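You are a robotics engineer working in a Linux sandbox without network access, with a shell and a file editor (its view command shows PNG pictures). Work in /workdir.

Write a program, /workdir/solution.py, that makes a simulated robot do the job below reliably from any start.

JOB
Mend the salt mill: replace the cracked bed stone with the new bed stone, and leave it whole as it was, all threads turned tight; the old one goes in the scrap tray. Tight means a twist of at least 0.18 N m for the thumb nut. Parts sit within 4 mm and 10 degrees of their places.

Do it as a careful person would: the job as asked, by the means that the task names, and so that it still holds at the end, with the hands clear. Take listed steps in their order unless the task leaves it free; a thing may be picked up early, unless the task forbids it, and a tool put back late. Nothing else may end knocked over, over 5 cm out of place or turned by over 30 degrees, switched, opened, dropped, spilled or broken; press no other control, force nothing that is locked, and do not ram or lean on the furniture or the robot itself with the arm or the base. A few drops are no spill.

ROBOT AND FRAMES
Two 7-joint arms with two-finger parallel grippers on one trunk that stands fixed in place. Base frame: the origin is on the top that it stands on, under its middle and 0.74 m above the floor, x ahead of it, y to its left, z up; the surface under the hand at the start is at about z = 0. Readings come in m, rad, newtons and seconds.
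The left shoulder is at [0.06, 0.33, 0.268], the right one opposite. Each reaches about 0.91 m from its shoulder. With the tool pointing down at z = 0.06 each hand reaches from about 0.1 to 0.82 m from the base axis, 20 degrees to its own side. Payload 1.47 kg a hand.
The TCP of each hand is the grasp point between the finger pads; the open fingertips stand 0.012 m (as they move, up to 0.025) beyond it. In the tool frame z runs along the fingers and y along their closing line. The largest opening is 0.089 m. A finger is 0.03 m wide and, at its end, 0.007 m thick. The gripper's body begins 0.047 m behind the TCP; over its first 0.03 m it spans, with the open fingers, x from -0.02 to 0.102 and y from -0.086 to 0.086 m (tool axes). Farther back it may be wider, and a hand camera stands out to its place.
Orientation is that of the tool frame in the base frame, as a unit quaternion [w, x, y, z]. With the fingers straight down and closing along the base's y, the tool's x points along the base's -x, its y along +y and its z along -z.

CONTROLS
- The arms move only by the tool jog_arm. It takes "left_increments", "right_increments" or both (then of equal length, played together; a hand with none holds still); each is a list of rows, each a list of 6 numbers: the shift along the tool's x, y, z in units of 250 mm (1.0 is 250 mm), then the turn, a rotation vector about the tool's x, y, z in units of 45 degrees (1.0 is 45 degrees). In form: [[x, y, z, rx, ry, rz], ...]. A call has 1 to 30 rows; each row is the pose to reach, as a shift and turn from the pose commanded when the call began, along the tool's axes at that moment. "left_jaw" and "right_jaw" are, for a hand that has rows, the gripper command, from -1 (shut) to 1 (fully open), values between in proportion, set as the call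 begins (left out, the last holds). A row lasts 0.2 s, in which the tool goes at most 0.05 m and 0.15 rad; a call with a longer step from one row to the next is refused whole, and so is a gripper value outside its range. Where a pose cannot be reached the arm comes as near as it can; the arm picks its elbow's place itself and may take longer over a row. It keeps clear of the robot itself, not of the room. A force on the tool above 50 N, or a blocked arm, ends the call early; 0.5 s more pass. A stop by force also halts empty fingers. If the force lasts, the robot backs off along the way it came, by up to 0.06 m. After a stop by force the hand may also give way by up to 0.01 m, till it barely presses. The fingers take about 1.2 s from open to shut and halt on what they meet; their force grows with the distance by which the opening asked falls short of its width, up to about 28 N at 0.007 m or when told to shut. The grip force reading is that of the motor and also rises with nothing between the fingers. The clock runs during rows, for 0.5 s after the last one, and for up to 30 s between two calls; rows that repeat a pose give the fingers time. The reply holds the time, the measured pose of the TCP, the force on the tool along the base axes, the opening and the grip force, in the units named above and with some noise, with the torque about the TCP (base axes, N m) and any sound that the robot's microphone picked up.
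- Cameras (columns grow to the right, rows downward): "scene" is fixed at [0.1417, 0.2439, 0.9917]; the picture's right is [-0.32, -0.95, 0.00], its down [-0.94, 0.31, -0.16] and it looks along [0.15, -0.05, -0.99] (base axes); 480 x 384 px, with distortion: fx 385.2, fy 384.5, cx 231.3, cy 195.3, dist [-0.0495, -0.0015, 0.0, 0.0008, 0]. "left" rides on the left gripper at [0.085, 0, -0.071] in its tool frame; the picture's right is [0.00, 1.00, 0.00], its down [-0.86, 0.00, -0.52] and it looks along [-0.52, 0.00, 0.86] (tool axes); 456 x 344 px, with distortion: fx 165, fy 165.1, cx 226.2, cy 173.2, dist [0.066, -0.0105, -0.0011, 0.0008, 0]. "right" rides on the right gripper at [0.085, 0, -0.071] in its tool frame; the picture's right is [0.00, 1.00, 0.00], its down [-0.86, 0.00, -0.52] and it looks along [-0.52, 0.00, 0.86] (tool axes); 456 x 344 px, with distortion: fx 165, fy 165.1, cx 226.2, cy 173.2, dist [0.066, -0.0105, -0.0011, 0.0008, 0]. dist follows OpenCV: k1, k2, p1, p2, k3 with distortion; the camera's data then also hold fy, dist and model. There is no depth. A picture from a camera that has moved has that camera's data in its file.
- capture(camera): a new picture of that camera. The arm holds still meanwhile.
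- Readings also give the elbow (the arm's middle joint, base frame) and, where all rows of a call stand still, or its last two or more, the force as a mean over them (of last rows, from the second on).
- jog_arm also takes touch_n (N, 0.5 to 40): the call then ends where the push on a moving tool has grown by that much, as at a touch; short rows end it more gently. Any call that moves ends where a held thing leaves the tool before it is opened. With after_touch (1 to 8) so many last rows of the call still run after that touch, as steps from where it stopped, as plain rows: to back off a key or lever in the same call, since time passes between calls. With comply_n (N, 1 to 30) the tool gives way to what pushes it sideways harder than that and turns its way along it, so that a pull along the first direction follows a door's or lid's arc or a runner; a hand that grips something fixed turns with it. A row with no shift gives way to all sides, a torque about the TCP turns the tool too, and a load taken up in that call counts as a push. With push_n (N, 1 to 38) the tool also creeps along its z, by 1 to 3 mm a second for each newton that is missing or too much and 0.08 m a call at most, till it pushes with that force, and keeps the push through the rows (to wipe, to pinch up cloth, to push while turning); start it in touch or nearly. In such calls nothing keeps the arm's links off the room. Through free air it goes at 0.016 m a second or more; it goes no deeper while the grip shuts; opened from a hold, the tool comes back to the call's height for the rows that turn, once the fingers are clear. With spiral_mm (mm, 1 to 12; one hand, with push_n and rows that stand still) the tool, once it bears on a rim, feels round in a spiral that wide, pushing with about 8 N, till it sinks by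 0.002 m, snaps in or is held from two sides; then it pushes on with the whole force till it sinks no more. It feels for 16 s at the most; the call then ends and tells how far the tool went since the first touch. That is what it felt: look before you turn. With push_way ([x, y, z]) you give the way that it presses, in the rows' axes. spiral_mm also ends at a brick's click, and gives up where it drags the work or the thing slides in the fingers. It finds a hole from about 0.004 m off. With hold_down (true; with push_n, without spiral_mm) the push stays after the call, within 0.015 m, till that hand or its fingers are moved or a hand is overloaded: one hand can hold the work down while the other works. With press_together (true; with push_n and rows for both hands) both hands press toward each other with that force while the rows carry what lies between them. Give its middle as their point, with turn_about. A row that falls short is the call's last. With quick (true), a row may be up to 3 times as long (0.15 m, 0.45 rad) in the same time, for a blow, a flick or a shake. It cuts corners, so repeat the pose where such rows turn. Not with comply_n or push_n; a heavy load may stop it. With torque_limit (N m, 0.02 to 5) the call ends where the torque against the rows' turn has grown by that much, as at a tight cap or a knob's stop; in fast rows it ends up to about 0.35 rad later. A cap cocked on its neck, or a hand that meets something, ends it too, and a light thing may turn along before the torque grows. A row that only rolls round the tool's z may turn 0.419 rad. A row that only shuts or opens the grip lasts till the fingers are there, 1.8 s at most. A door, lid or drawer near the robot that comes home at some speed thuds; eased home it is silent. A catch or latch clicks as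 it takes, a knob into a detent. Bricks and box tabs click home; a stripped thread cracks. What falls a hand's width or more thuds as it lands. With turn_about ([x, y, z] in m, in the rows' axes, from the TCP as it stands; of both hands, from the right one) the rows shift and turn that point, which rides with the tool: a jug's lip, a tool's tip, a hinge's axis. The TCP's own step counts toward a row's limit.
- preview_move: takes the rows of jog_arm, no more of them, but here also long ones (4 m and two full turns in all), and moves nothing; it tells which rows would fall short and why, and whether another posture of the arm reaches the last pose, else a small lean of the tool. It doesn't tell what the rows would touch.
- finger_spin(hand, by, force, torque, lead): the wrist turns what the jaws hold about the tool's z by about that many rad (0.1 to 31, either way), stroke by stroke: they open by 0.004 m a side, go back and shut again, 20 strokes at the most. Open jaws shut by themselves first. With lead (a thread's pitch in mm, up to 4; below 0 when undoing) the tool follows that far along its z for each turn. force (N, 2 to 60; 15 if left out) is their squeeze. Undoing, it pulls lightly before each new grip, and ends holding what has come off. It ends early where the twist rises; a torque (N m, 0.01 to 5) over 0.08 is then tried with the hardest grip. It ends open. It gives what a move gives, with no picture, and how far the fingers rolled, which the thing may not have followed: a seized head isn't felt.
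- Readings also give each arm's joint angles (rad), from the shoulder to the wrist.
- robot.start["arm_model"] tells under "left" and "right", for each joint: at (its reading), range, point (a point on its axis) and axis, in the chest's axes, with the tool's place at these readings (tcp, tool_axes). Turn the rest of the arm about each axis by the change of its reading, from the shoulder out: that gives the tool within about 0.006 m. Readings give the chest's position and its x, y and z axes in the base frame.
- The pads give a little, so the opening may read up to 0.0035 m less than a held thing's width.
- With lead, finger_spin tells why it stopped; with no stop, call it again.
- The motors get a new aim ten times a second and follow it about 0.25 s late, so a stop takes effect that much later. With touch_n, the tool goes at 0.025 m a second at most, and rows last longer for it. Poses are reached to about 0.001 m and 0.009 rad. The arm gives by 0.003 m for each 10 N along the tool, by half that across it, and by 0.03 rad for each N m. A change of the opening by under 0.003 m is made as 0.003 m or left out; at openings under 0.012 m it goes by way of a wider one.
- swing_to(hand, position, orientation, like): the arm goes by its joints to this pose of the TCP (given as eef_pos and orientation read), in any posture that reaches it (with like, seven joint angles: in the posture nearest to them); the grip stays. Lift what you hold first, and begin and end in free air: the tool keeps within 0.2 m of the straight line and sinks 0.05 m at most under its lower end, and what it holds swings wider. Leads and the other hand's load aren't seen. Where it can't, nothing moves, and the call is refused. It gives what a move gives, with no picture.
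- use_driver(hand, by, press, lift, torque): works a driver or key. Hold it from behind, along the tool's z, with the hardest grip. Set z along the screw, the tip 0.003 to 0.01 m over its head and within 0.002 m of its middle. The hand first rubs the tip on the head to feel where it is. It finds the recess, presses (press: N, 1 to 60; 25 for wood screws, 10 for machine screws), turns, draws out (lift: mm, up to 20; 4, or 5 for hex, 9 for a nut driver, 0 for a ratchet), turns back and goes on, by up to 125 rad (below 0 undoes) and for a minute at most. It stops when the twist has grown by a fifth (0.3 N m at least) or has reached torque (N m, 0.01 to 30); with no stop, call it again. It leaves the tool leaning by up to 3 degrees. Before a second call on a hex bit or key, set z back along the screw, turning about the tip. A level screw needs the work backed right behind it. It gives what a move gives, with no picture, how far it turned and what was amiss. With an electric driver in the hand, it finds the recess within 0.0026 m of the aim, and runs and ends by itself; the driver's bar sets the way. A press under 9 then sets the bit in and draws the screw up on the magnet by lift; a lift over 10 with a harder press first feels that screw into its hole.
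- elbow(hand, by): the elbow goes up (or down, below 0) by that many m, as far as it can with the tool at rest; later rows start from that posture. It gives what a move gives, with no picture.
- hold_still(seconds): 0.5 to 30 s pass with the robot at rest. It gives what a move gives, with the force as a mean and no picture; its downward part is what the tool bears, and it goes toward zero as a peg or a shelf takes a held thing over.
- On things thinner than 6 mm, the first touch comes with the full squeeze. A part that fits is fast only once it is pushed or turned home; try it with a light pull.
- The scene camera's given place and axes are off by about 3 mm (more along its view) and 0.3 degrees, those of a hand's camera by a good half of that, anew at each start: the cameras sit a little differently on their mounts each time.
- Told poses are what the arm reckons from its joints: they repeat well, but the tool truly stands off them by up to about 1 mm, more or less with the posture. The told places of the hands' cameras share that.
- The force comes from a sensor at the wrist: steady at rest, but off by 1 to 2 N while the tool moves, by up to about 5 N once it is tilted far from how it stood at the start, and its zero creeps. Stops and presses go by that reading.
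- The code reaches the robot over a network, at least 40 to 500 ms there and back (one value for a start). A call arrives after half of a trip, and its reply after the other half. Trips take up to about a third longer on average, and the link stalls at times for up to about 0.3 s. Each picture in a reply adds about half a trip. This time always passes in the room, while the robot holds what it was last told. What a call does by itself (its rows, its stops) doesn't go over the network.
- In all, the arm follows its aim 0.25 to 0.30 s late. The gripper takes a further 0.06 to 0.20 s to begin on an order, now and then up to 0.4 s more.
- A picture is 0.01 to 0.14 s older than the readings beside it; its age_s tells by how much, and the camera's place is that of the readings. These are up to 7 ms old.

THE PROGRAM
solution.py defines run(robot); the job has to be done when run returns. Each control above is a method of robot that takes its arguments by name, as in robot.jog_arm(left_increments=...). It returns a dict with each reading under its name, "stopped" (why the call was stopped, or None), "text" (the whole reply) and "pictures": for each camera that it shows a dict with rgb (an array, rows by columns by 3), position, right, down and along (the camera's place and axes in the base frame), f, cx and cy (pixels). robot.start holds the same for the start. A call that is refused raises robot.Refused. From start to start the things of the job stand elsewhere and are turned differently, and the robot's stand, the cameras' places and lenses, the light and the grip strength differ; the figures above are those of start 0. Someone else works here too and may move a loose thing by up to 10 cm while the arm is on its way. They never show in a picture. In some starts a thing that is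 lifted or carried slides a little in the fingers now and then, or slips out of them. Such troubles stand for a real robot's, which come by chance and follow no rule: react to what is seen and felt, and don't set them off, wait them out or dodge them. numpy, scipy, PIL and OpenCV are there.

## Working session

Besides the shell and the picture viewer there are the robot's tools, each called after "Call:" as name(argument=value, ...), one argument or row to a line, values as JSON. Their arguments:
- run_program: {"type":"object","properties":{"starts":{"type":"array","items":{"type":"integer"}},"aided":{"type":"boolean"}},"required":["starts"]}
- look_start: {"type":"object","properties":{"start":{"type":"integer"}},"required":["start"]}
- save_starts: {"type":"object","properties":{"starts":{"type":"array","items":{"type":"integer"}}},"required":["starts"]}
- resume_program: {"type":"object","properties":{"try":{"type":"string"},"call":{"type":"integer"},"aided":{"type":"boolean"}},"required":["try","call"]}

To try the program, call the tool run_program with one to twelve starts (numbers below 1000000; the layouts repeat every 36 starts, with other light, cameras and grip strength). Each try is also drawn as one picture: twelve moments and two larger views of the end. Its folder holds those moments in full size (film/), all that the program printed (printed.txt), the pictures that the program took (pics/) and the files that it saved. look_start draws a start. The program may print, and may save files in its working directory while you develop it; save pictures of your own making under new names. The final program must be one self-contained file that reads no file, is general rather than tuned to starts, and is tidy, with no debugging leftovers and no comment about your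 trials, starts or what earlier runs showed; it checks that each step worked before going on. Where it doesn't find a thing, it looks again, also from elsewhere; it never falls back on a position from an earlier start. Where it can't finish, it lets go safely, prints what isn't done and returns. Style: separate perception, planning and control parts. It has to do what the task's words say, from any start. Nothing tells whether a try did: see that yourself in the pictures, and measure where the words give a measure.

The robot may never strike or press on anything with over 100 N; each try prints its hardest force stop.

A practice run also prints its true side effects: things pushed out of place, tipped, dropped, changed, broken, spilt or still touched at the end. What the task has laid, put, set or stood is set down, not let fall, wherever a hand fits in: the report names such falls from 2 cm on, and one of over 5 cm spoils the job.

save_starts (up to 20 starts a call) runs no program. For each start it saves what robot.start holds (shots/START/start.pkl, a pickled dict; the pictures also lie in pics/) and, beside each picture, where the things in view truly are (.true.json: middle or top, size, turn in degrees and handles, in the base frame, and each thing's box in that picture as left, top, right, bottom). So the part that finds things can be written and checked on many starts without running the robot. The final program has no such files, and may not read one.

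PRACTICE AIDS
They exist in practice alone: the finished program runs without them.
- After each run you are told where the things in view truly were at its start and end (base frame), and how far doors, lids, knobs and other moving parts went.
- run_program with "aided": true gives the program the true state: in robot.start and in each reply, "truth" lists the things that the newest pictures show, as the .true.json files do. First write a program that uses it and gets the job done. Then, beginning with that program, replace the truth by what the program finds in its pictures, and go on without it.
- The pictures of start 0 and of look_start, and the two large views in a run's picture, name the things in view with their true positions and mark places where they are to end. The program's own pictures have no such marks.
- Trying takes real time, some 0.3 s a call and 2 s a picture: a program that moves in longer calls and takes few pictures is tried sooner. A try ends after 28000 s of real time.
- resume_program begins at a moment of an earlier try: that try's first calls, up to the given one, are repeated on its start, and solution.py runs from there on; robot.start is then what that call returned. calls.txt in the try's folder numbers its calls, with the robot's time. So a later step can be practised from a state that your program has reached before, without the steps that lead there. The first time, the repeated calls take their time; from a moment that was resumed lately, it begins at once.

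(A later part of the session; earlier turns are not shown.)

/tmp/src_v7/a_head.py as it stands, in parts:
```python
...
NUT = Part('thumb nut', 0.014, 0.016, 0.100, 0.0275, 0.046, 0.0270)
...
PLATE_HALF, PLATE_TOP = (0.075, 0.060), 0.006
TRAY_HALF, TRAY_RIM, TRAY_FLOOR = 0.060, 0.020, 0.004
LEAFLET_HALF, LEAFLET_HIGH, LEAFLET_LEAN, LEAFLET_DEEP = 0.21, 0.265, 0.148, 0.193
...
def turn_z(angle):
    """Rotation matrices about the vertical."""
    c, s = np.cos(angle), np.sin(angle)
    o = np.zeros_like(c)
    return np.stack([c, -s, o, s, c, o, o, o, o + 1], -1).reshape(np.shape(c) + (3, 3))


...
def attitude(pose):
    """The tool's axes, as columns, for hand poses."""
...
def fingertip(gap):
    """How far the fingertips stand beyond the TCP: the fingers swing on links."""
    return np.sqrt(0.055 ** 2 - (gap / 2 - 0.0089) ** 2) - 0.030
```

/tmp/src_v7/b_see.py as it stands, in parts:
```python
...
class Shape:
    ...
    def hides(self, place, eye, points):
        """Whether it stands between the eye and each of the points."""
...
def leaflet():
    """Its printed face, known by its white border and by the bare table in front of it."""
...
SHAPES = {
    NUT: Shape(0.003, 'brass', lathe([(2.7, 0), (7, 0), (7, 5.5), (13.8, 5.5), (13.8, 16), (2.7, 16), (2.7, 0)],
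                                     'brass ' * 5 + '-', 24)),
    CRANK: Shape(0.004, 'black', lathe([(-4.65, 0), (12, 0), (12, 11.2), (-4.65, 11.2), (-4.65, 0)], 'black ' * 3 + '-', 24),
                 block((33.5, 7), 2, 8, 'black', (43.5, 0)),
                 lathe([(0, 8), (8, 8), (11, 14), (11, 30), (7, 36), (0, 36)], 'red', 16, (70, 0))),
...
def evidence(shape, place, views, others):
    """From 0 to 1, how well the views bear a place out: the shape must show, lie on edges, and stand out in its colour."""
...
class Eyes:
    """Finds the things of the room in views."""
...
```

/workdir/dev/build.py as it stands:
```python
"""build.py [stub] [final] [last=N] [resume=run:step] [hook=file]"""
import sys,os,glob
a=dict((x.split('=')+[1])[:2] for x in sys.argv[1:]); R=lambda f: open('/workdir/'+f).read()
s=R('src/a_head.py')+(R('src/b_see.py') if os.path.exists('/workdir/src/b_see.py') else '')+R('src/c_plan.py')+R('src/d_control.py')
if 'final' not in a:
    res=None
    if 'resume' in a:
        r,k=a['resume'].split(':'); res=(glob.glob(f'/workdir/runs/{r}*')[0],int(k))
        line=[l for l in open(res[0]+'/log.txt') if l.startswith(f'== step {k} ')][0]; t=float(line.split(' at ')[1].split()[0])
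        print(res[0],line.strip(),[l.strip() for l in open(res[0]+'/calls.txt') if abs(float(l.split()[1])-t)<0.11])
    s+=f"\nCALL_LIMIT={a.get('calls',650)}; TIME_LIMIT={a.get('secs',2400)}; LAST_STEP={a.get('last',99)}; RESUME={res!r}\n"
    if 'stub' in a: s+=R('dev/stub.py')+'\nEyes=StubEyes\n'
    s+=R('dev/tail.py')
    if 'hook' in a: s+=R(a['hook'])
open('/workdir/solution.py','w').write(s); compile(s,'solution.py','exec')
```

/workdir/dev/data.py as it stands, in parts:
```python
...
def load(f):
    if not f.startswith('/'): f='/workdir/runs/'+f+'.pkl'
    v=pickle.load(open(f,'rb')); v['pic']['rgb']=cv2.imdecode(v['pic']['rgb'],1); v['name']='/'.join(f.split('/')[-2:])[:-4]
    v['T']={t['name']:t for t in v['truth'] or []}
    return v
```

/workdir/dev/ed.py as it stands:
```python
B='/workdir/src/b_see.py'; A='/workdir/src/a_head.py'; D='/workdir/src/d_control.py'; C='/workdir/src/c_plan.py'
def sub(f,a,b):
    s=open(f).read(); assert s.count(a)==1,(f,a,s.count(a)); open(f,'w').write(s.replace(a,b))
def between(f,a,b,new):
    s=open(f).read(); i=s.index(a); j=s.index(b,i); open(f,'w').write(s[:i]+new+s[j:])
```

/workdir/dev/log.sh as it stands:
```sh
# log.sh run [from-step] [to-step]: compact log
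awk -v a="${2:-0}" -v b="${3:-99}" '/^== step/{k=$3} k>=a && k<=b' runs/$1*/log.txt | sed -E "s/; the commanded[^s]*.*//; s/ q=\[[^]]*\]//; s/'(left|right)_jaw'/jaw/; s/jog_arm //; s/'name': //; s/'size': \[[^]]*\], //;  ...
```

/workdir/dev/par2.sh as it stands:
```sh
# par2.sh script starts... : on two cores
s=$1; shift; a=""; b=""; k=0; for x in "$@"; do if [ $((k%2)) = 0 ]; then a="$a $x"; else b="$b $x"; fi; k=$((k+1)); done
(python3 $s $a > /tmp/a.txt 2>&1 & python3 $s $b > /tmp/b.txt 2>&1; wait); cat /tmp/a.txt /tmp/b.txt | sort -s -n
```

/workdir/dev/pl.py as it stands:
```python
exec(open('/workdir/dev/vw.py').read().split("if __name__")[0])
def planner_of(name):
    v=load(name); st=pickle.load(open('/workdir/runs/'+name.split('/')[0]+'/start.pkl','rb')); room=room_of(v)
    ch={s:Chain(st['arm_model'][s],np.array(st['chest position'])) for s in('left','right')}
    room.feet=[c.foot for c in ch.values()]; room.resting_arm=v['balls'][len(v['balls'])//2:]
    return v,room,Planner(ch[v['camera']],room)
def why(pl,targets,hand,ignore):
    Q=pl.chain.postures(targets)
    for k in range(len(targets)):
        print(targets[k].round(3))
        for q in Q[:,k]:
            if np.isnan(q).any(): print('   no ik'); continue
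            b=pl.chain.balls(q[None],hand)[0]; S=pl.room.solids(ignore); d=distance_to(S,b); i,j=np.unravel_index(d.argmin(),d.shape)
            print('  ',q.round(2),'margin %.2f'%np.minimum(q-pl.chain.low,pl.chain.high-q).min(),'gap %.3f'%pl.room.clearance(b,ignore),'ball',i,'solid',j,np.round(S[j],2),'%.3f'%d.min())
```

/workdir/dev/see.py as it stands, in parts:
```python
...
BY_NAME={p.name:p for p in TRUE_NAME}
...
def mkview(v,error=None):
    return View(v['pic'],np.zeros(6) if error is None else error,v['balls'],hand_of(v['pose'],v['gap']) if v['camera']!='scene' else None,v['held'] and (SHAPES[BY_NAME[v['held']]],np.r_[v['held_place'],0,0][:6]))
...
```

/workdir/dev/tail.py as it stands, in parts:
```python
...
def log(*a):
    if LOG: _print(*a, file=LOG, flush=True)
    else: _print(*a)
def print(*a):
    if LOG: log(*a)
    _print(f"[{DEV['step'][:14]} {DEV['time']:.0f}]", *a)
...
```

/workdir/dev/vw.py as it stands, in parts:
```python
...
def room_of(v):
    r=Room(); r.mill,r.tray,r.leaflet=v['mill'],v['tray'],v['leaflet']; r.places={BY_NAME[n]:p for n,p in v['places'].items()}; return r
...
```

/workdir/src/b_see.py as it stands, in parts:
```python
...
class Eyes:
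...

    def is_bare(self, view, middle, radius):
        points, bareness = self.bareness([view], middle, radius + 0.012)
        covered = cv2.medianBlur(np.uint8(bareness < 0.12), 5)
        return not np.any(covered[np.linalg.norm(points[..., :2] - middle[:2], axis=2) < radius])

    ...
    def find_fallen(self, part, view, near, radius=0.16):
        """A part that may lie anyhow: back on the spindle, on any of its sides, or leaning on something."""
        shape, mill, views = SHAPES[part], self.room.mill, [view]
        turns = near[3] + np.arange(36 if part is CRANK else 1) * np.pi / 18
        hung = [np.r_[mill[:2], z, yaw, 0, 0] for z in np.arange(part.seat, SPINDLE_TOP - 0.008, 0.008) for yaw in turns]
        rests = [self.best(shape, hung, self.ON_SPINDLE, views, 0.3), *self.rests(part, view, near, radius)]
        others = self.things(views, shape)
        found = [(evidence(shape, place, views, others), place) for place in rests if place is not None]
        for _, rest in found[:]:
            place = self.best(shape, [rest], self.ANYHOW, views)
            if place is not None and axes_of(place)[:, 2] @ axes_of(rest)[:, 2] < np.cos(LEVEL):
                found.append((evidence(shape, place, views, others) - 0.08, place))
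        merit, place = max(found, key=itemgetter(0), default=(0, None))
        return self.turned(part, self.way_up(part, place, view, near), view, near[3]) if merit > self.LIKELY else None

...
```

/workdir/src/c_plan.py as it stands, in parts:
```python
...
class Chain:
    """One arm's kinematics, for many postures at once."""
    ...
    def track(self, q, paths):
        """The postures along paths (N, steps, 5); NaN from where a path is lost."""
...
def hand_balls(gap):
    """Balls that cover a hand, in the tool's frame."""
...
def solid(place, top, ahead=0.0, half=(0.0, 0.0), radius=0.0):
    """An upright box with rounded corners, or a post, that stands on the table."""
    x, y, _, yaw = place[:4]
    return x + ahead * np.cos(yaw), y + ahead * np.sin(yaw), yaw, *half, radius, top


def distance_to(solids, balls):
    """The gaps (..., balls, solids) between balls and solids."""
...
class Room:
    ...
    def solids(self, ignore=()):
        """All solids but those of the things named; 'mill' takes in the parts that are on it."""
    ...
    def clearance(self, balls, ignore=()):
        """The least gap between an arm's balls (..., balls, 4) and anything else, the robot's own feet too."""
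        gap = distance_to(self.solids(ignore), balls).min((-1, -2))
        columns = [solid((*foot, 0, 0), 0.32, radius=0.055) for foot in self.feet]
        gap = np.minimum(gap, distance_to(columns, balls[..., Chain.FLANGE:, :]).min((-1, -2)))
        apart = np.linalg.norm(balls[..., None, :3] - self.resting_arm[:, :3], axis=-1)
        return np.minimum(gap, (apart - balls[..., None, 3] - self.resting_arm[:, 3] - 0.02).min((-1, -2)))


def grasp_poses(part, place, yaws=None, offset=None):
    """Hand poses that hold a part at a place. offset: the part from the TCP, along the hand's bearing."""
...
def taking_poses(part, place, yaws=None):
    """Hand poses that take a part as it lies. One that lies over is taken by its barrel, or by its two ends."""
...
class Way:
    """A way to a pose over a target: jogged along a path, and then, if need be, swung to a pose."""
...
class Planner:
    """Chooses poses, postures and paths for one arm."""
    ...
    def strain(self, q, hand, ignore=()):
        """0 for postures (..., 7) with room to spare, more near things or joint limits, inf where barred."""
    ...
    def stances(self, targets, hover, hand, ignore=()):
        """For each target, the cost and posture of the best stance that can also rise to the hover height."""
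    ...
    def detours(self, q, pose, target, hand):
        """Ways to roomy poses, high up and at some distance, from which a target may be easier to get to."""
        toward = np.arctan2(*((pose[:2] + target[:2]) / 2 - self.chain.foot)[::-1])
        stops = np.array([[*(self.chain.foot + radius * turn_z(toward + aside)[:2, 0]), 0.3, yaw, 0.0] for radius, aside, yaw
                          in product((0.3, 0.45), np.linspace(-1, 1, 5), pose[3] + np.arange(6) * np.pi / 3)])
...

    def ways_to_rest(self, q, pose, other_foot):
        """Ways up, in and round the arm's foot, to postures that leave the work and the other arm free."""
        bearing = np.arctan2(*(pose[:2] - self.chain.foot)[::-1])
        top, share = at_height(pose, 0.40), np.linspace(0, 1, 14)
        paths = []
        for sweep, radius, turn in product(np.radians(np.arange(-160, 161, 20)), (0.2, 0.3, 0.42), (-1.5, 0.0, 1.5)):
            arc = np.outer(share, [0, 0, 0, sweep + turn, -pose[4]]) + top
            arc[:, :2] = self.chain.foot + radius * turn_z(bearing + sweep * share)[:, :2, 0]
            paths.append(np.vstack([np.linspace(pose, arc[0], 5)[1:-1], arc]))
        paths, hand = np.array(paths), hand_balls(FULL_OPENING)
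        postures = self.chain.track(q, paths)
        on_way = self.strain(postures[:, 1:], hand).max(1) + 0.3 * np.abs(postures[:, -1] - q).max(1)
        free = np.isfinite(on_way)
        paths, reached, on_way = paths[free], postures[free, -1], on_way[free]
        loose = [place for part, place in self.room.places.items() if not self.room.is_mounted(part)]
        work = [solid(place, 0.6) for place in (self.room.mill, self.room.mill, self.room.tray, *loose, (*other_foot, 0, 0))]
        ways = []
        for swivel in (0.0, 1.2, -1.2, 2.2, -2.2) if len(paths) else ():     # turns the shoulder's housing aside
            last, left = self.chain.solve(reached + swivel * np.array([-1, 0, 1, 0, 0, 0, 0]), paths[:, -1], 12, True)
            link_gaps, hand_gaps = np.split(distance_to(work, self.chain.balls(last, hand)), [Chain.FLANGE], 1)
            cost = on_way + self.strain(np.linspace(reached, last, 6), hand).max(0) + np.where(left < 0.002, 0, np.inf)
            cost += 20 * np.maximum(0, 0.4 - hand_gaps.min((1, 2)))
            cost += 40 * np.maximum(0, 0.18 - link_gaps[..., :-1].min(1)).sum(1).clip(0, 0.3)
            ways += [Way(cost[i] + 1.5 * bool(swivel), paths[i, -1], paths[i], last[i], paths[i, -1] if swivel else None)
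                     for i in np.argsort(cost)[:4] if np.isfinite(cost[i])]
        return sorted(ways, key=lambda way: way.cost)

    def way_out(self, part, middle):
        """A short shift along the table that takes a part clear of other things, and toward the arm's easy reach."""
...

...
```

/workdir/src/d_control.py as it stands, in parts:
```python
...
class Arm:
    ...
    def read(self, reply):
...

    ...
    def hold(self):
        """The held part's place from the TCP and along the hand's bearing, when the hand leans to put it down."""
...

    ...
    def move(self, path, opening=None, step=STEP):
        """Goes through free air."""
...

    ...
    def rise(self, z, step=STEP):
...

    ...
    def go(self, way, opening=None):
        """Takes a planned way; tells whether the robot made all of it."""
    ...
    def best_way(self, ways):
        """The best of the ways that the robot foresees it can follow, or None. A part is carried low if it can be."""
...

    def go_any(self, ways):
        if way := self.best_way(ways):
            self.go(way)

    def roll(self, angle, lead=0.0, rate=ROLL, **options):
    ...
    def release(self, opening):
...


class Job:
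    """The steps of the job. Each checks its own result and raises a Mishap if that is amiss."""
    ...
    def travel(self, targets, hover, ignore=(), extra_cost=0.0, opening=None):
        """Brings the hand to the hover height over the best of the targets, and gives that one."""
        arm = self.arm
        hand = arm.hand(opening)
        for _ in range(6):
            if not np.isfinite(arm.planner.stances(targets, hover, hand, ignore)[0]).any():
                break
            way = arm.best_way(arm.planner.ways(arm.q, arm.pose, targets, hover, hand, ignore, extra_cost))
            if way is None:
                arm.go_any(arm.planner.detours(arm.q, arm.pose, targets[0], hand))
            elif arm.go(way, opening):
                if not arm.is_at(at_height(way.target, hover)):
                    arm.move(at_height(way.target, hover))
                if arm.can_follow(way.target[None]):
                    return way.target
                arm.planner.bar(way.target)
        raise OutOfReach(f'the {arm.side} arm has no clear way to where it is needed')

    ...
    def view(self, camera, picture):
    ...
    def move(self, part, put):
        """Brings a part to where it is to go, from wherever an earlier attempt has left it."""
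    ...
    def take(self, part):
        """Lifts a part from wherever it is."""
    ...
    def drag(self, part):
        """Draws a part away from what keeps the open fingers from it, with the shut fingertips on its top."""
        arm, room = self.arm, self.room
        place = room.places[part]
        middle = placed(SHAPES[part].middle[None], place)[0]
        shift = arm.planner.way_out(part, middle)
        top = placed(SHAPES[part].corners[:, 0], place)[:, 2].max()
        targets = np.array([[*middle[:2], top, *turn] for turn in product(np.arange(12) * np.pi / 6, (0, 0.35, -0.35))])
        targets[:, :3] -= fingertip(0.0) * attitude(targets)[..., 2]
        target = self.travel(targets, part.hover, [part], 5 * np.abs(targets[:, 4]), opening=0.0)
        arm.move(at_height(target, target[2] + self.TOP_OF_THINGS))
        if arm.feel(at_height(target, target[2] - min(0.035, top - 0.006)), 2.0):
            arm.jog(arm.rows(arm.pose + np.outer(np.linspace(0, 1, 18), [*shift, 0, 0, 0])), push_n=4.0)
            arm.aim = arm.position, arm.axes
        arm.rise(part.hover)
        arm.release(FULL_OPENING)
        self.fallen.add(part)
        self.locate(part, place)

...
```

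```bash
cd /workdir; export OMP_NUM_THREADS=1 OPENBLAS_NUM_THREADS=1; cat dev/vw.py; cat dev/t18.py; python3 - <<'E'
exec(open('/workdir/dev/ed.py').read())
sub(C,"self.resting_arm[:, 3] - 0.02)","self.resting_arm[:, 3] - 0.03)")
sub(B,'''    def is_bare(self, view, middle, radius):''','''    def is_on_table(self, view, place):
        """Whether the table shows round a place, and not the floor or something that stands on that."""
        _, bareness = self.bareness([view], place, 0.09)
        return 2 * np.sum(bareness > 0.25) >= np.sum(bareness <= 0.25)

    def is_bare(self, view, middle, radius):''')
E
cat > dev/t26.py <<'E'
exec(open('/workdir/dev/vw.py').read().split("if __name__")[0])
import re
out=[]
for f in sorted(glob.glob('/workdir/runs/0[45]*/log.txt')):
    n=None
    for l in open(f):
        m=re.match(r'\s+view (\d+)',l)
        if m: n=int(m[1])
        m=re.match(r'\s+find_fallen (.*) -> (\[.*\]) ev (\S+)',l)
        if m and n:
            name=f.split('/')[-2]+'/view%03d'%n
            try: v=load(name)
            except Exception: continue
            room=room_of(v); room.places.pop(BY_NAME[m[1]],None); eyes=Eyes(room); p=np.array(eval(m[2]))/1000
            _,b=eyes.bareness([mkview(v,v['error'])],p,0.09); a,c=np.sum(b>0.25),np.sum(b<=0.25)
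            out.append((round(a/(a+c+1e-9),2),int(a+c),name,m[1],p[:2].round(2).tolist(),m[3]))
out.sort(); print(len(out))
for o in out[:32]: print(*o)
E
python3 dev/t26.py 2>&1 | cut -c1-160
```

```text
"""vw.py run/viewNNN ... : pictures with the believed things drawn in"""
exec(open('/workdir/dev/see.py').read())
def room_of(v):
    r=Room(); r.mill,r.tray,r.leaflet=v['mill'],v['tray'],v['leaflet']; r.places={BY_NAME[n]:p for n,p in v['places'].items()}; return r
def setup(name):
    v=load(name); w=mkview(v,v.get('error',np.zeros(6)).copy()); return v,w,Eyes(room_of(v))
if __name__=='__main__':
    ims=[]
    for name in sys.argv[1:]:
        v,w,eyes=setup(name); th=eyes.things([w])
        ims.append(overlay(w,v['pic']['rgb'],th,size=456,others=th)[56:400])
    sheet(ims,'dev/v.png',3)
"""find_fallen against the truth, on all stored views of parts that lie over"""
exec(open('/workdir/dev/vw.py').read().split("if __name__")[0])
k,n=int(sys.argv[1]),int(sys.argv[2]); want=sys.argv[3:] ; good=bad=0; seen=set()
for i,f in enumerate(sorted(glob.glob('/workdir/runs/'+os.environ.get('RUNS','0[3-9]')+'*/view*.pkl'))):
    if i%n!=k: continue
    name=f.split('runs/')[1][:-4]; v=load(name)
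    part=next((p for p in TRUE_NAME if p.name[:5] in v['step']),None)
    if not v['truth'] or v['held'] or part is None or want and not any(w in part.name for w in want): continue
    t=next((t for t in v['truth'] if t['name']==TRUE_NAME[part]),None)
    if t is None or t.get('tilt',0)<10 or t['centre'][2]<-0.1: continue
    key=(name[:12],tuple(v['pose'].round(2)))
    if key in seen: continue
    seen.add(key)
    v,w,eyes=setup(name); sh=SHAPES[part]; near=eyes.room.places.pop(part,None)
    if near is None or os.environ.get('BLIND'): near=np.r_[np.array(t['centre'][:2])+0.03,0.1,0,0,0]
    t0=time.time(); b=eyes.find_fallen(part,w,near)
    err=np.inf if b is None else np.linalg.norm(placed(sh.middle[None],b)[0]-t['centre'])*1000
    tilt=None if b is None else np.degrees(lean_of(b))
    ok=err<7 and abs(tilt-t['tilt'])<20 ; good+=ok; bad+=not ok
    if not ok: print(name,part.name,'z %.2f'%v['pose'][2],'err %.0f'%err,'tilt',t['tilt'],tilt and round(tilt),b is not None and round(float(evidence(sh,b,[w],eyes.things([w],sh))),2),'%.1fs'%(time.time()-t0),flush=True)
print('good',good,'bad',bad)
342
0.0 447 056_start1003/view085 thumb nut [0.14, -0.77] 0.59
0.01 821 056_start1003/view058 thumb nut [0.03, -0.72] 0.58
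0.05 790 056_start1003/view037 thumb nut [-0.01, -0.71] 0.60
0.1 900 056_start1003/view096 thumb nut [0.16, -0.73] 0.62
0.12 677 056_start1003/view020 thumb nut [-0.05, -0.77] 0.61
0.12 785 056_start1003/view099 thumb nut [0.02, -0.73] 0.67
0.14 846 056_start1003/view097 thumb nut [0.05, -0.74] 0.62
0.14 900 056_start1003/view031 thumb nut [0.01, -0.75] 0.69
0.23 534 056_start1003/view051 thumb nut [0.22, -0.74] 0.63
0.24 609 056_start1003/view091 thumb nut [0.25, -0.74] 0.59
0.26 788 056_start1003/view026 thumb nut [-0.09, -0.77] 0.70
0.28 631 056_start1003/view098 thumb nut [0.07, -0.78] 0.75
0.33 580 056_start1003/view100 thumb nut [0.07, -0.76] 0.59
0.33 900 056_start1003/view069 thumb nut [0.03, -0.78] 0.70
0.35 581 056_start1003/view036 thumb nut [0.03, -0.75] 0.67
0.36 654 056_start1003/view057 thumb nut [0.09, -0.79] 0.65
0.36 804 056_start1003/view077 thumb nut [0.05, -0.8] 0.73
0.37 561 056_start1003/view038 thumb nut [0.05, -0.76] 0.53
0.39 900 056_start1003/view018 thumb nut [-0.02, -0.78] 0.66
0.4 847 056_start1003/view078 thumb nut [0.08, -0.8] 0.69
0.4 900 056_start1003/view049 thumb nut [0.07, -0.8] 0.72
0.41 864 056_start1003/view056 thumb nut [0.06, -0.79] 0.68
0.41 900 056_start1003/view062 thumb nut [-0.05, -0.8] 0.65
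0.44 526 056_start1003/view050 thumb nut [0.13, -0.82] 0.63
0.44 818 048_start16/view049 hopper [0.46, -0.03] 0.81
0.45 738 056_start1003/view070 thumb nut [0.04, -0.81] 0.66
0.48 751 048_start16/view014 hopper [0.31, -0.1] 0.68
0.48 878 048_start16/view055 hopper [0.34, 0.19] 0.77
0.5 660 056_start1003/view025 thumb nut [-0.19, -0.82] 0.60
0.5 829 048_start16/view070 hopper [0.36, 0.0] 0.73
0.5 869 048_start16/view037 hopper [0.35, 0.17] 0.75
0.5 900 056_start1003/view042 thumb nut [0.03, -0.83] 0.70
```

```bash
cd /workdir; export OMP_NUM_THREADS=1 OPENBLAS_NUM_THREADS=1; python3 dev/vw.py 056_start1003/view018 056_start1003/view019 056_start1003/view042 056_start1003/view025 056_start1003/view070 056_start1003/view098
```

```text
(no output)
```

View /workdir/dev/v.png

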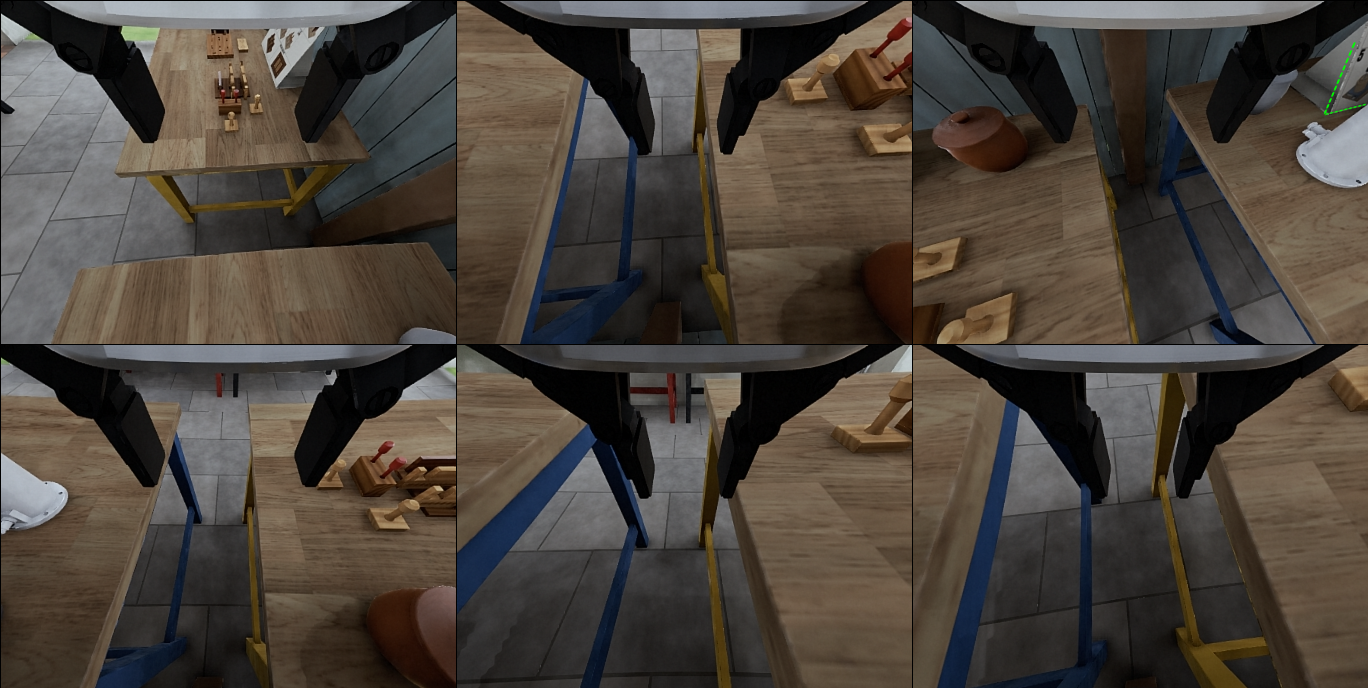

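```bash
cd /workdir; export OMP_NUM_THREADS=1 OPENBLAS_NUM_THREADS=1; python3 - <<'E'
exec(open('/workdir/dev/ed.py').read())
between(B,"    def is_on_table(","    def is_bare(",'''    def table_share(self, part, place, view):
        """How much of the ground round a part shows as table, and not as floor or as what stands there."""
        points, bareness = self.bareness([view], place, part.footprint + 0.035)
        bareness = bareness.ravel()[~SHAPES[part].hides(place, view.eye, points.reshape(-1, 3))]
        return (np.sum(bareness > 0.25) + 10) / (np.sum(np.isfinite(bareness)) + 10)

''')
s=open('/workdir/dev/t26.py').read()
s=s.replace("_,b=eyes.bareness([mkview(v,v['error'])],p,0.09); a,c=np.sum(b>0.25),np.sum(b<=0.25)","p[3:]=np.radians(p[3:]*1000); a=eyes.table_share(BY_NAME[m[1]],p,mkview(v,v['error']))").replace("round(a/(a+c+1e-9),2),int(a+c)","round(a,2)")
s=s.replace("for o in out[:32]: print(*o)","print([o[0] for o in out if '1003' in o[1]])\nfor o in [o for o in out if '1003' not in o[1]][:14]: print(*o)")
open('/workdir/dev/t26.py','w').write(s)
E
python3 dev/t26.py 2>&1 | sed 's/np.float64//g' | cut -c1-400
```

```text
342
[(0.04), (0.04), (0.04), (0.04), (0.04), (0.04), (0.05), (0.07), (0.07), (0.07), (0.11), (0.15), (0.2), (0.22), (0.3), (0.33), (0.33), (0.35), (0.35), (0.37), (0.38), (0.39), (0.4), (0.43), (0.44), (0.51), (0.51), (0.54), (0.54), (0.55), (0.56)]
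0.77 048_start14/view011 hopper [0.67, 0.41] 0.52
0.77 048_start16/view048 hopper [0.46, -0.03] 0.80
0.79 048_start18/view065 hopper [0.42, 0.54] 0.54
0.8 048_start18/view063 hopper [0.43, 0.52] 0.54
0.8 049_start14/view003 hopper [0.67, 0.41] 0.61
0.86 048_start16/view047 hopper [0.46, -0.03] 0.79
0.87 052_start141/view011 cracked bed stone [0.34, 0.35] 0.87
0.88 048_start20/view052 hopper [0.63, 0.25] 0.53
0.89 048_start16/view049 hopper [0.46, -0.03] 0.81
0.89 048_start20/view018 hopper [0.63, 0.25] 0.52
0.89 048_start20/view024 hopper [0.63, 0.25] 0.52
0.89 048_start20/view029 hopper [0.63, 0.25] 0.52
0.89 048_start20/view048 hopper [0.62, 0.25] 0.51
0.89 056_start418/view044 thumb nut [0.41, 0.36] 0.85
```

```bash
cd /workdir; export OMP_NUM_THREADS=1 OPENBLAS_NUM_THREADS=1; python3 - <<'E'
exec(open('/workdir/dev/ed.py').read())
sub(B,'''        found = [(evidence(shape, place, views, others), place) for place in rests if place is not None]
''','''        found = [(evidence(shape, place, views, others), place) for place in rests
                 if place is not None and self.table_share(part, place, view) > 0.6]
''')
sub(C,'''    def ways_to_rest(self, q, pose, other_foot):''','''    def sidesteps(self, q, pose, hand):
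        """Short, level ways out for a hand that stands too near the robot's own body to rise."""
        steps = np.diag([0.03, 0.03, 0.0, 0.6, 0.0])[[0, 1, 3]]
        paths = pose + np.vstack([steps, -steps])[:, None]
        postures = self.chain.track(q, paths)[:, -1]
        return [Way(cost, path[-1], path, posture)
                for cost, path, posture in zip(self.strain(postures, hand), paths, postures) if np.isfinite(cost)]

    def ways_to_rest(self, q, pose, other_foot):''')
sub(D,'''        if way := self.best_way(ways):
            self.go(way)
''','''        """Takes the best of the ways; tells whether there was one."""
        if way := self.best_way(ways):
            self.go(way)
        return way is not None
''')
sub(D,'''            if way is None:
                arm.go_any(arm.planner.detours(arm.q, arm.pose, targets[0], hand))
''','''            if way is None:
                if not arm.go_any(arm.planner.detours(arm.q, arm.pose, targets[0], hand)):
                    arm.go_any(arm.planner.sidesteps(arm.q, arm.pose, hand))
''')
E
python3 dev/build.py resume=056_start418:11
```

```text
/workdir/runs/056_start418 == step 11 screw the thumb nut tight at 483.6 s, real 644 s, cpu 77 s, calls 284 ['282 483.6 s jog_arm', '283 483.7 s capture']
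```

Call:
resume_program(
  try="056_start418",
  call=283,
  aided=true,
)

```text
start 418: the program ran to its end; ended at 610 s after 64 calls; force stops 0; side effects: none; picture: runs/057_start418/film.png
truly, at the start (base frame, m): new bed stone middle [0.185, 0.162, 0.01], turned 106.0 degrees; runner stone middle [0.34, 0.25, 0.056], turned -90.0 degrees; wooden hopper middle [0.34, 0.25, 0.057], turned -90.0 degrees; mill crank middle [0.34, 0.215, 0.106], turned -90.0 degrees; thumb nut middle [0.34, 0.25, 0.108], turned -90.0 degrees; scrap top [0.341, -0.197, 0.004], turned -70.0 degrees; leaflet middle [0.538, 0.232, 0.133], turned -87.0 degrees; scrap tray middle [0.341, -0.197, 0.01], turned -70.0 degrees; salt crock middle [0.62, 0.52, 0.059], turned -90.0 degrees
truly, at the end (base frame, m): runner stone middle [0.34, 0.25, 0.056], turned -89.0 degrees; wooden hopper middle [0.341, 0.25, 0.057], turned -95.0 degrees; mill crank middle [0.259, 0.013, 0.018], turned 154.0 degrees; thumb nut middle [0.34, 0.25, 0.108], turned -21.0 degrees; cracked bed stone middle [0.34, -0.198, 0.014], turned -100.0 degrees; scrap top [0.341, -0.197, 0.004], turned -70.0 degrees; leaflet middle [0.538, 0.232, 0.133], turned -87.0 degrees
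[take the hand  610] DONE at 610.4 s, real 127 s, cpu 3 s, calls 64
```

```bash
cd /workdir; sh dev/log.sh 057_start418 11 | grep -v preview | cut -c1-150 | head -24; cat dev/h_drop.py; echo ----; cat dev/h_drop2.py
```

```text
== step 11 screw the thumb nut tight at 0.0 s, real 0 s, cpu 1 s, calls 0
   504.3 l n=15 {jaw: 0.04} p=[0.3566, 0.503, 0.1533] yaw=-6 F=[-0.3, 0.1, -0.5] Tz=0.0 g=0.046
   505.2 l n=1  p=[0.3613, 0.4987, 0.1661] yaw=-7 F=[0.2, -0.5, -0.9] Tz=0.0 g=0.046
        view 1
      find thumb nut -> [360.6, 499.9, 0.0, -126.3, 0.0, 0.0] ev 0.83 0.1s
   506.7 l n=2  p=[0.3608, 0.5, 0.0963] yaw=-6 F=[0.3, -0.1, -0.4] Tz=0.0 g=0.046
   508.9 l n=8 {'touch_n': 5.0} p=[0.3608, 0.5003, 0.0561] yaw=-6 F=[0.3, -0.2, -0.5] Tz=0.0 g=0.046
        view 2
      find thumb nut -> [361.3, 500.0, 0.0, -126.3, 0.0, 0.0] ev 0.87 0.1s
   510.1 l n=1  p=[0.3623, 0.4996, 0.0566] yaw=-6 F=[0.1, -0.2, -0.4] Tz=0.0 g=0.046
   511.9 l n=6 {'touch_n': 5.0} p=[0.3618, 0.4998, 0.0266] yaw=-6 F=[0.1, -0.3, -0.3] Tz=0.0 g=0.046
   513.4 l n=1 {jaw: -1.0} p=[0.3617, 0.4996, 0.0265] yaw=-6 F=[0.1, 0.2, -0.4] Tz=0.0 g=0.0276
   515.0 l n=5  p=[0.3614, 0.4999, 0.1674] yaw=-6 F=[0.2, 0.0, -1.1] Tz=-0.01 g=0.0276
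   517.3 l n=6  p=[0.3403, 0.2501, 0.1672] yaw=-45 F=[-0.1, 0.2, -0.9] Tz=-0.01 g=0.0276
        view 3
      find_held thumb nut -> [340.3, 251.5, 141.0, -165.3, 0.0, 0.0] ev 0.85 0.1s
   518.6 l n=1  p=[0.3406, 0.2494, 0.1502] yaw=-45 F=[0.1, -0.2, -1.1] Tz=0.01 g=0.0276
   520.4 l n=5 {'touch_n': 4.0} p=[0.3407, 0.2492, 0.1322] yaw=-45 F=[0.1, -0.4, 0.2] Tz=-0.01 g=0.0276 row 5 (left hand): TOUCH
   524.3 l n=16 {'torque_limit': 0.16} p=[0.3407, 0.2495, 0.1312] yaw=-29 F=[-0.9, -0.1, 0.2] Tz=-0.02 g=0.0276
   525.6 l n=1 {jaw: -0.16} p=[0.3407, 0.2495, 0.1311] yaw=-29 F=[0.2, -0.2, -0.4] Tz=-0.01 g=0.0375
   529.4 l n=16  p=[0.341, 0.2491, 0.1316] yaw=-30 F=[0.2, -0.2, -0.3] Tz=-0.01 g=0.0375
   530.3 l n=1  p=[0.3417, 0.2507, 0.1321] yaw=-31 F=[-0.1, -0.1, -0.7] Tz=-0.01 g=0.0375
   531.8 l n=1 {jaw: -1.0} p=[0.3409, 0.2494, 0.1323] yaw=-31 F=[-2.2, -3.7, 0.3] Tz=-0.01 g=0.0281
   536.0 l n=16 {'torque_limit': 0.16} p=[0.3408, 0.2494, 0.1309] yaw=-29 F=[-1.7, -4.7, -0.4] Tz=0.02 g=0.0281

DROPS = dict(rng=None, done=set())
_jog = Arm.jog
def jog(self, rows, opening=None, **options):
    rng = DROPS['rng']; key = DEV['step']
    if self.held and not options and opening is None and len(rows) >= 4 and key not in DROPS['done'] and self.held not in DEV['job'].room.places and any(w in key for w in DROP_IN) and rng.random() < 0.6:
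        k = int(rng.integers(2, len(rows)))
        if _jog(self, rows[:k], None): return True
        DROPS['done'].add(key); part = self.held
        print('DROP', part.name, (self.held_place[:3] * 1000).round(0))
        step = rows[k] - rows[k - 1]; step[3:] = 0; step[2] = 0; gap = self.gap
        self.order('jog_arm', **{f'{self.side}_increments': [(0.5 * step).tolist(), (1.0 * step).tolist()], f'{self.side}_jaw': float(min(1, 2 * (gap + 0.012) / FULL_OPENING - 1))})
        self.aim = self.position, self.axes
        return _jog(self, np.zeros((1, 6)), 0.0)
    return _jog(self, rows, opening, **options)
Arm.jog = jog
def HOOK(job):
    DROPS['rng'] = np.random.default_rng(int(abs(job.arm.position[0]) * 1e6 + time.time()) % 100000)
DROP_IN = ('thumb nut', 'crank', 'stone')
----

DROPS = dict(rng=None, done=set())
_jog = Arm.jog
def jog(self, rows, opening=None, **options):
    rng = DROPS['rng']; key = DEV['step']
    if self.held and not options and opening is None and len(rows) >= 2 and key not in DROPS['done'] and self.held not in DEV['job'].room.places and key[0].isdigit() and np.abs(rows[-1, :2]).max() > 0.1:
        k = int(rng.integers(1, len(rows)))
        if _jog(self, rows[:k], None): return True
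        DROPS['done'].add(key); part = self.held
        print('DROP', part.name, (self.held_place[:3] * 1000).round(0))
        step = rows[k] - rows[k - 1]; step[3:] = 0; step[2] = 0; gap = self.gap
        self.order('jog_arm', **{f'{self.side}_increments': [(0.7 * step).tolist(), (1.4 * step).tolist(), (2.1 * step).tolist()], f'{self.side}_jaw': float(min(1, 2 * (gap + 0.012) / FULL_OPENING - 1))})
        self.aim = self.position, self.axes
        return _jog(self, np.zeros((1, 6)), 0.0)
    return _jog(self, rows, opening, **options)
Arm.jog = jog
_steps = Job.steps
def steps(self):
    s = _steps(self)[:4]
    for k in range(3):
        s += [(f'{2 * k} off hopper', partial(self.move, HOPPER, self.lay_aside)), (f'{2 * k + 1} on hopper', partial(self.move, HOPPER, self.mount))]
    return s
Job.steps = steps
def HOOK(job):
    DROPS['rng'] = np.random.default_rng(int(abs(job.arm.position[0]) * 1e6 + time.time()) % 100000)
```

```bash
cd /workdir; export OMP_NUM_THREADS=1 OPENBLAS_NUM_THREADS=1; cat > dev/t27.py <<'E'
"""where can a fallen nut be taken or dragged?"""
exec(open('/workdir/dev/pl.py').read())
from PIL import Image
part=globals()[os.environ.get('PART','NUT')]
for run in sys.argv[1:]:
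    name=sorted(glob.glob(f'/workdir/runs/{run}/view*.pkl'))[-2].split('runs/')[1][:-4]
    v,room,pl=planner_of(name); st=pickle.load(open(f'/workdir/runs/{run}/start.pkl','rb'))
    room.resting_arm=np.array([[5,5,5,0.1]]); room.places.pop(part,None)
    pls=[pl,Planner(Chain(st['arm_model']['right' if v['camera']=='left' else 'left'],np.array(st['chest position'])),room)]
    G=np.mgrid[-0.3:0.301:0.0125,-0.3:0.301:0.0125]; im=np.full(G.shape[1:]+(3,),255,np.uint8); count={}
    S=room.solids()+[solid((*f,0,0),0.32,radius=0.063) for f in room.feet]
    for i,j in np.ndindex(G.shape[1:]):
        p=np.r_[room.mill[:2]+G[:,i,j],0,0,0,0]; gap=distance_to(S,np.array([[*p[:2],0.002,part.radius]])).min()
        if gap<-0.004: im[i,j]=90; continue
        if gap>0.045 or (i+j)%2: continue
        room.places[part]=p; kind='none'
        T=taking_poses(part,p)[::2]; Dg=np.array([[*p[:2],part.height,*turn] for turn in product(np.arange(12)*np.pi/6,(0,0.35,-0.35))]); Dg[:,:3]-=fingertip(0.0)*attitude(Dg)[...,2]
        for k,P,op,label in ((0,T,part.opening,'take'),(0,Dg,0.0,'drag'),(1,T,part.opening,'take2'),(1,Dg,0.0,'drag2')):
            if np.isfinite(pls[k].stances(P,part.hover,hand_balls(op),[part])[0]).any(): kind=label; break
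        room.places.pop(part); count[kind]=count.get(kind,0)+1
        im[i,j]=dict(take=(0,200,0),drag=(230,200,0),take2=(0,120,255),drag2=(200,0,255),none=(255,0,0))[kind]
    print(run,count,flush=True); Image.fromarray(np.kron(im[::-1,::-1],np.ones((8,8,1),np.uint8))).save(f'/tmp/cov_{run}.png')
E
time timeout 550 sh dev/par2.sh dev/t27.py 056_start418 056_start427 056_start408 056_start1000 056_start1006 056_start1001; python3 - <<'E'
from PIL import Image; import numpy as np
ims=[np.pad(np.array(Image.open(f'/tmp/cov_056_start{s}.png')),((3,3),(3,3),(0,0))) for s in (418,427,408,1000,1006,1001)]
Image.fromarray(np.vstack([np.hstack(ims[:3]),np.hstack(ims[3:])])).save('/workdir/dev/v.png')
E
```

```text
056_start418 {'none': 37, 'drag': 155, 'take': 101, 'drag2': 9}
056_start408 {'drag': 142, 'take': 135, 'none': 36, 'drag2': 35, 'take2': 1}
056_start1006 {'take': 146, 'drag': 104, 'drag2': 6, 'none': 29}
056_start427 {'drag2': 4, 'none': 30, 'drag': 147, 'take': 174}
056_start1000 {'drag': 197, 'none': 30, 'take': 179}
056_start1001 {'drag': 142, 'take': 146, 'none': 34, 'drag2': 29}
real	0m56.194s
user	1m40.878s
sys	0m1.910s
```

View /workdir/dev/v.png

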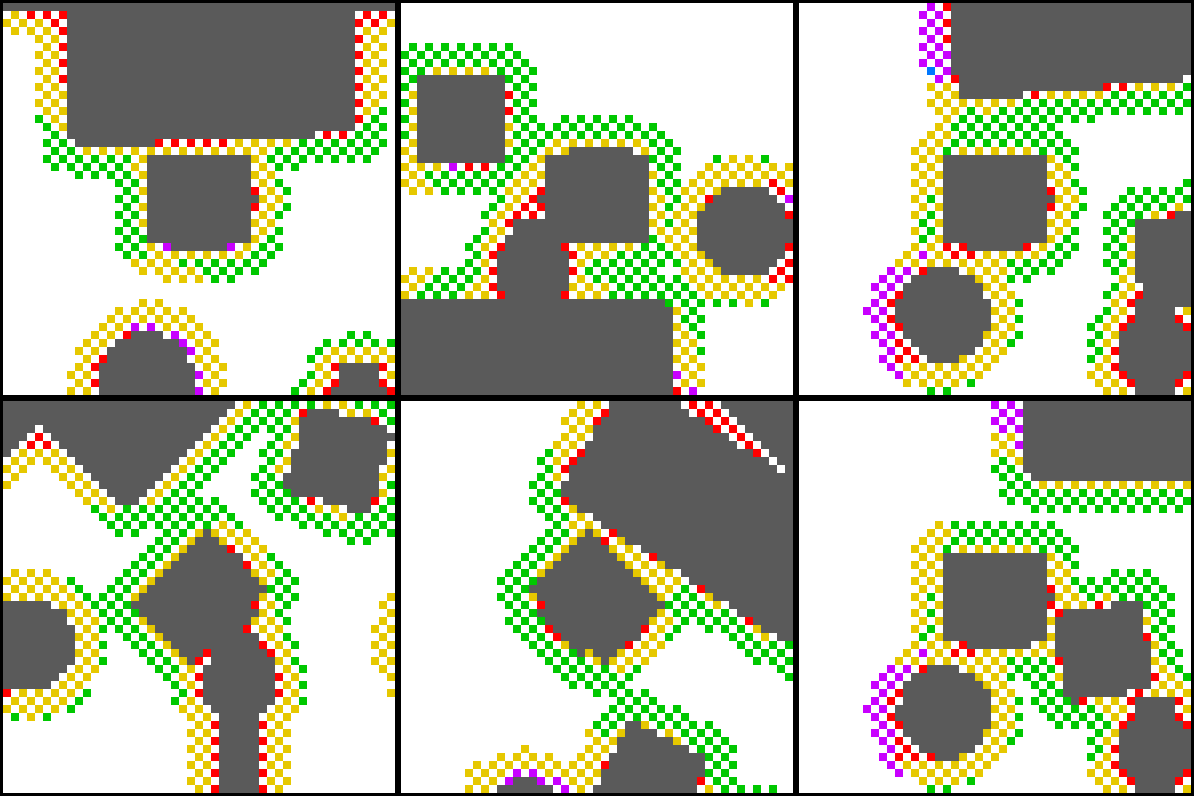

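```bash
cd /workdir; export OMP_NUM_THREADS=1 OPENBLAS_NUM_THREADS=1; python3 - <<'E'
exec(open('/workdir/dev/ed.py').read())
sub(D,'''        targets = np.array([[*middle[:2], top, *turn] for turn in product(np.arange(12) * np.pi / 6, (0, 0.35, -0.35))])
        targets[:, :3] -= fingertip(0.0) * attitude(targets)[..., 2]
        target = self.travel(targets, part.hover, [part], 5 * np.abs(targets[:, 4]), opening=0.0)
''','''        share, yaw, tilt = np.array(list(product((0.0, 0.18), np.arange(12) * np.pi / 6, (0.0, 0.35, -0.35)))).T
        targets = np.column_stack([middle[:2] + np.outer(share, shift), np.full(len(yaw), top), yaw, tilt])
        targets[:, :3] -= fingertip(0.0) * attitude(targets)[..., 2]
        target = self.travel(targets, part.hover, [part], 5 * np.abs(tilt) + 20 * share, opening=0.0)
''')
s=open('/workdir/dev/t27.py').read()
s=s.replace("Dg=np.array([[*p[:2],part.height,*turn] for turn in","sh=pl.way_out(part,p[:3]); Dg=np.array([[*p[:2]+k*sh,part.height,*turn] for k in (0,0.18) for turn in")
open('/workdir/dev/t27.py','w').write(s)
E
timeout 550 sh dev/par2.sh dev/t27.py 056_start418 056_start427 056_start408 056_start1000 056_start1006 056_start1001
cat > dev/h_tight.py <<'E'

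def put_tight(job, part, kind):
    """lets the held part go just over a spot that touches a solid"""
    arm, room = job.arm, job.room; rng = DROPS['rng']
    if not arm.held: job.take(part)
    if arm.askew: return
    room_all = room.solids() + [solid((*f, 0, 0), 0.32, radius=0.063) for f in room.feet]
    S = dict(leaflet=[solid(room.leaflet, 0.1, LEAFLET_DEEP / 2, (LEAFLET_DEEP / 2, LEAFLET_HALF))], mill=[solid(room.mill, 0.03, half=PLATE_HALF)],
             tray=[solid(room.tray, 0.03, half=(TRAY_HALF, TRAY_HALF))], body=[solid(np.zeros(4), 0.07, radius=0.05)] + room_all[-2:])[kind]
    P = room.mill[:2] + rng.uniform(-0.3, 0.3, (20000, 2)); balls = np.c_[P, np.full(len(P), 0.002), np.full(len(P), part.radius)]
    g = distance_to(S, balls).min(1); ok = (g > 0.001) & (g < 0.006) & (distance_to(room_all, balls).min(1) > -0.004)
    ok &= np.linalg.norm(P - arm.chain.foot, axis=1) > 0.25
    if kind == 'leaflet': ok &= (P - room.leaflet[:2]) @ turn_z(room.leaflet[3])[:2, 0] < 0
    for spot in P[ok][:6]:
        for up in (0.012, 0.03):
            T = grasp_poses(part, np.r_[spot, up, 0, 0, 0], offset=arm.hold[:3])
            if np.isfinite(arm.planner.stances(T, part.hover, hand_balls(part.width + 0.008))[0]).any():
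                try:
                    hand = arm.hand; arm.hand = lambda gap=None: hand_balls(part.width + 0.008)
                    t = job.travel(T, part.hover)
                except OutOfReach: continue
                finally: del arm.hand
                arm.move(t); arm.release(part.width + 0.008); arm.rise(part.hover); print('PUT', part.name, kind, (spot * 1000).round(0), up); return
    print('no spot', kind)
DROPS = dict(rng=None)
_steps = Job.steps
def steps(self):
    s = _steps(self)[:2]
    for part, kinds in TIGHT_PLAN:
        for kind in kinds:
            s += [(f'put {part.name} {kind}', partial(put_tight, self, part, kind)), (f'get {part.name} {kind}', partial(self.move, part, self.lay_aside))]
    return s
Job.steps = steps
def HOOK(job):
    DROPS['rng'] = np.random.default_rng(int(abs(job.arm.position[0]) * 1e6 + time.time()) % 100000)
TIGHT_PLAN = [(NUT, ('leaflet', 'mill', 'tray', 'body'))]
E
python3 dev/build.py hook=dev/h_tight.py
```

```text
056_start418 {'drag': 192, 'take': 101, 'none': 9}
056_start408 {'drag': 163, 'take': 135, 'none': 12, 'drag2': 39}
056_start1006 {'take': 146, 'drag': 125, 'drag2': 3, 'none': 11}
056_start427 {'drag': 169, 'take': 174, 'none': 11, 'drag2': 1}
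056_start1000 {'drag': 218, 'drag2': 4, 'take': 179, 'none': 5}
056_start1001 {'drag': 164, 'take': 146, 'none': 14, 'drag2': 27}
```

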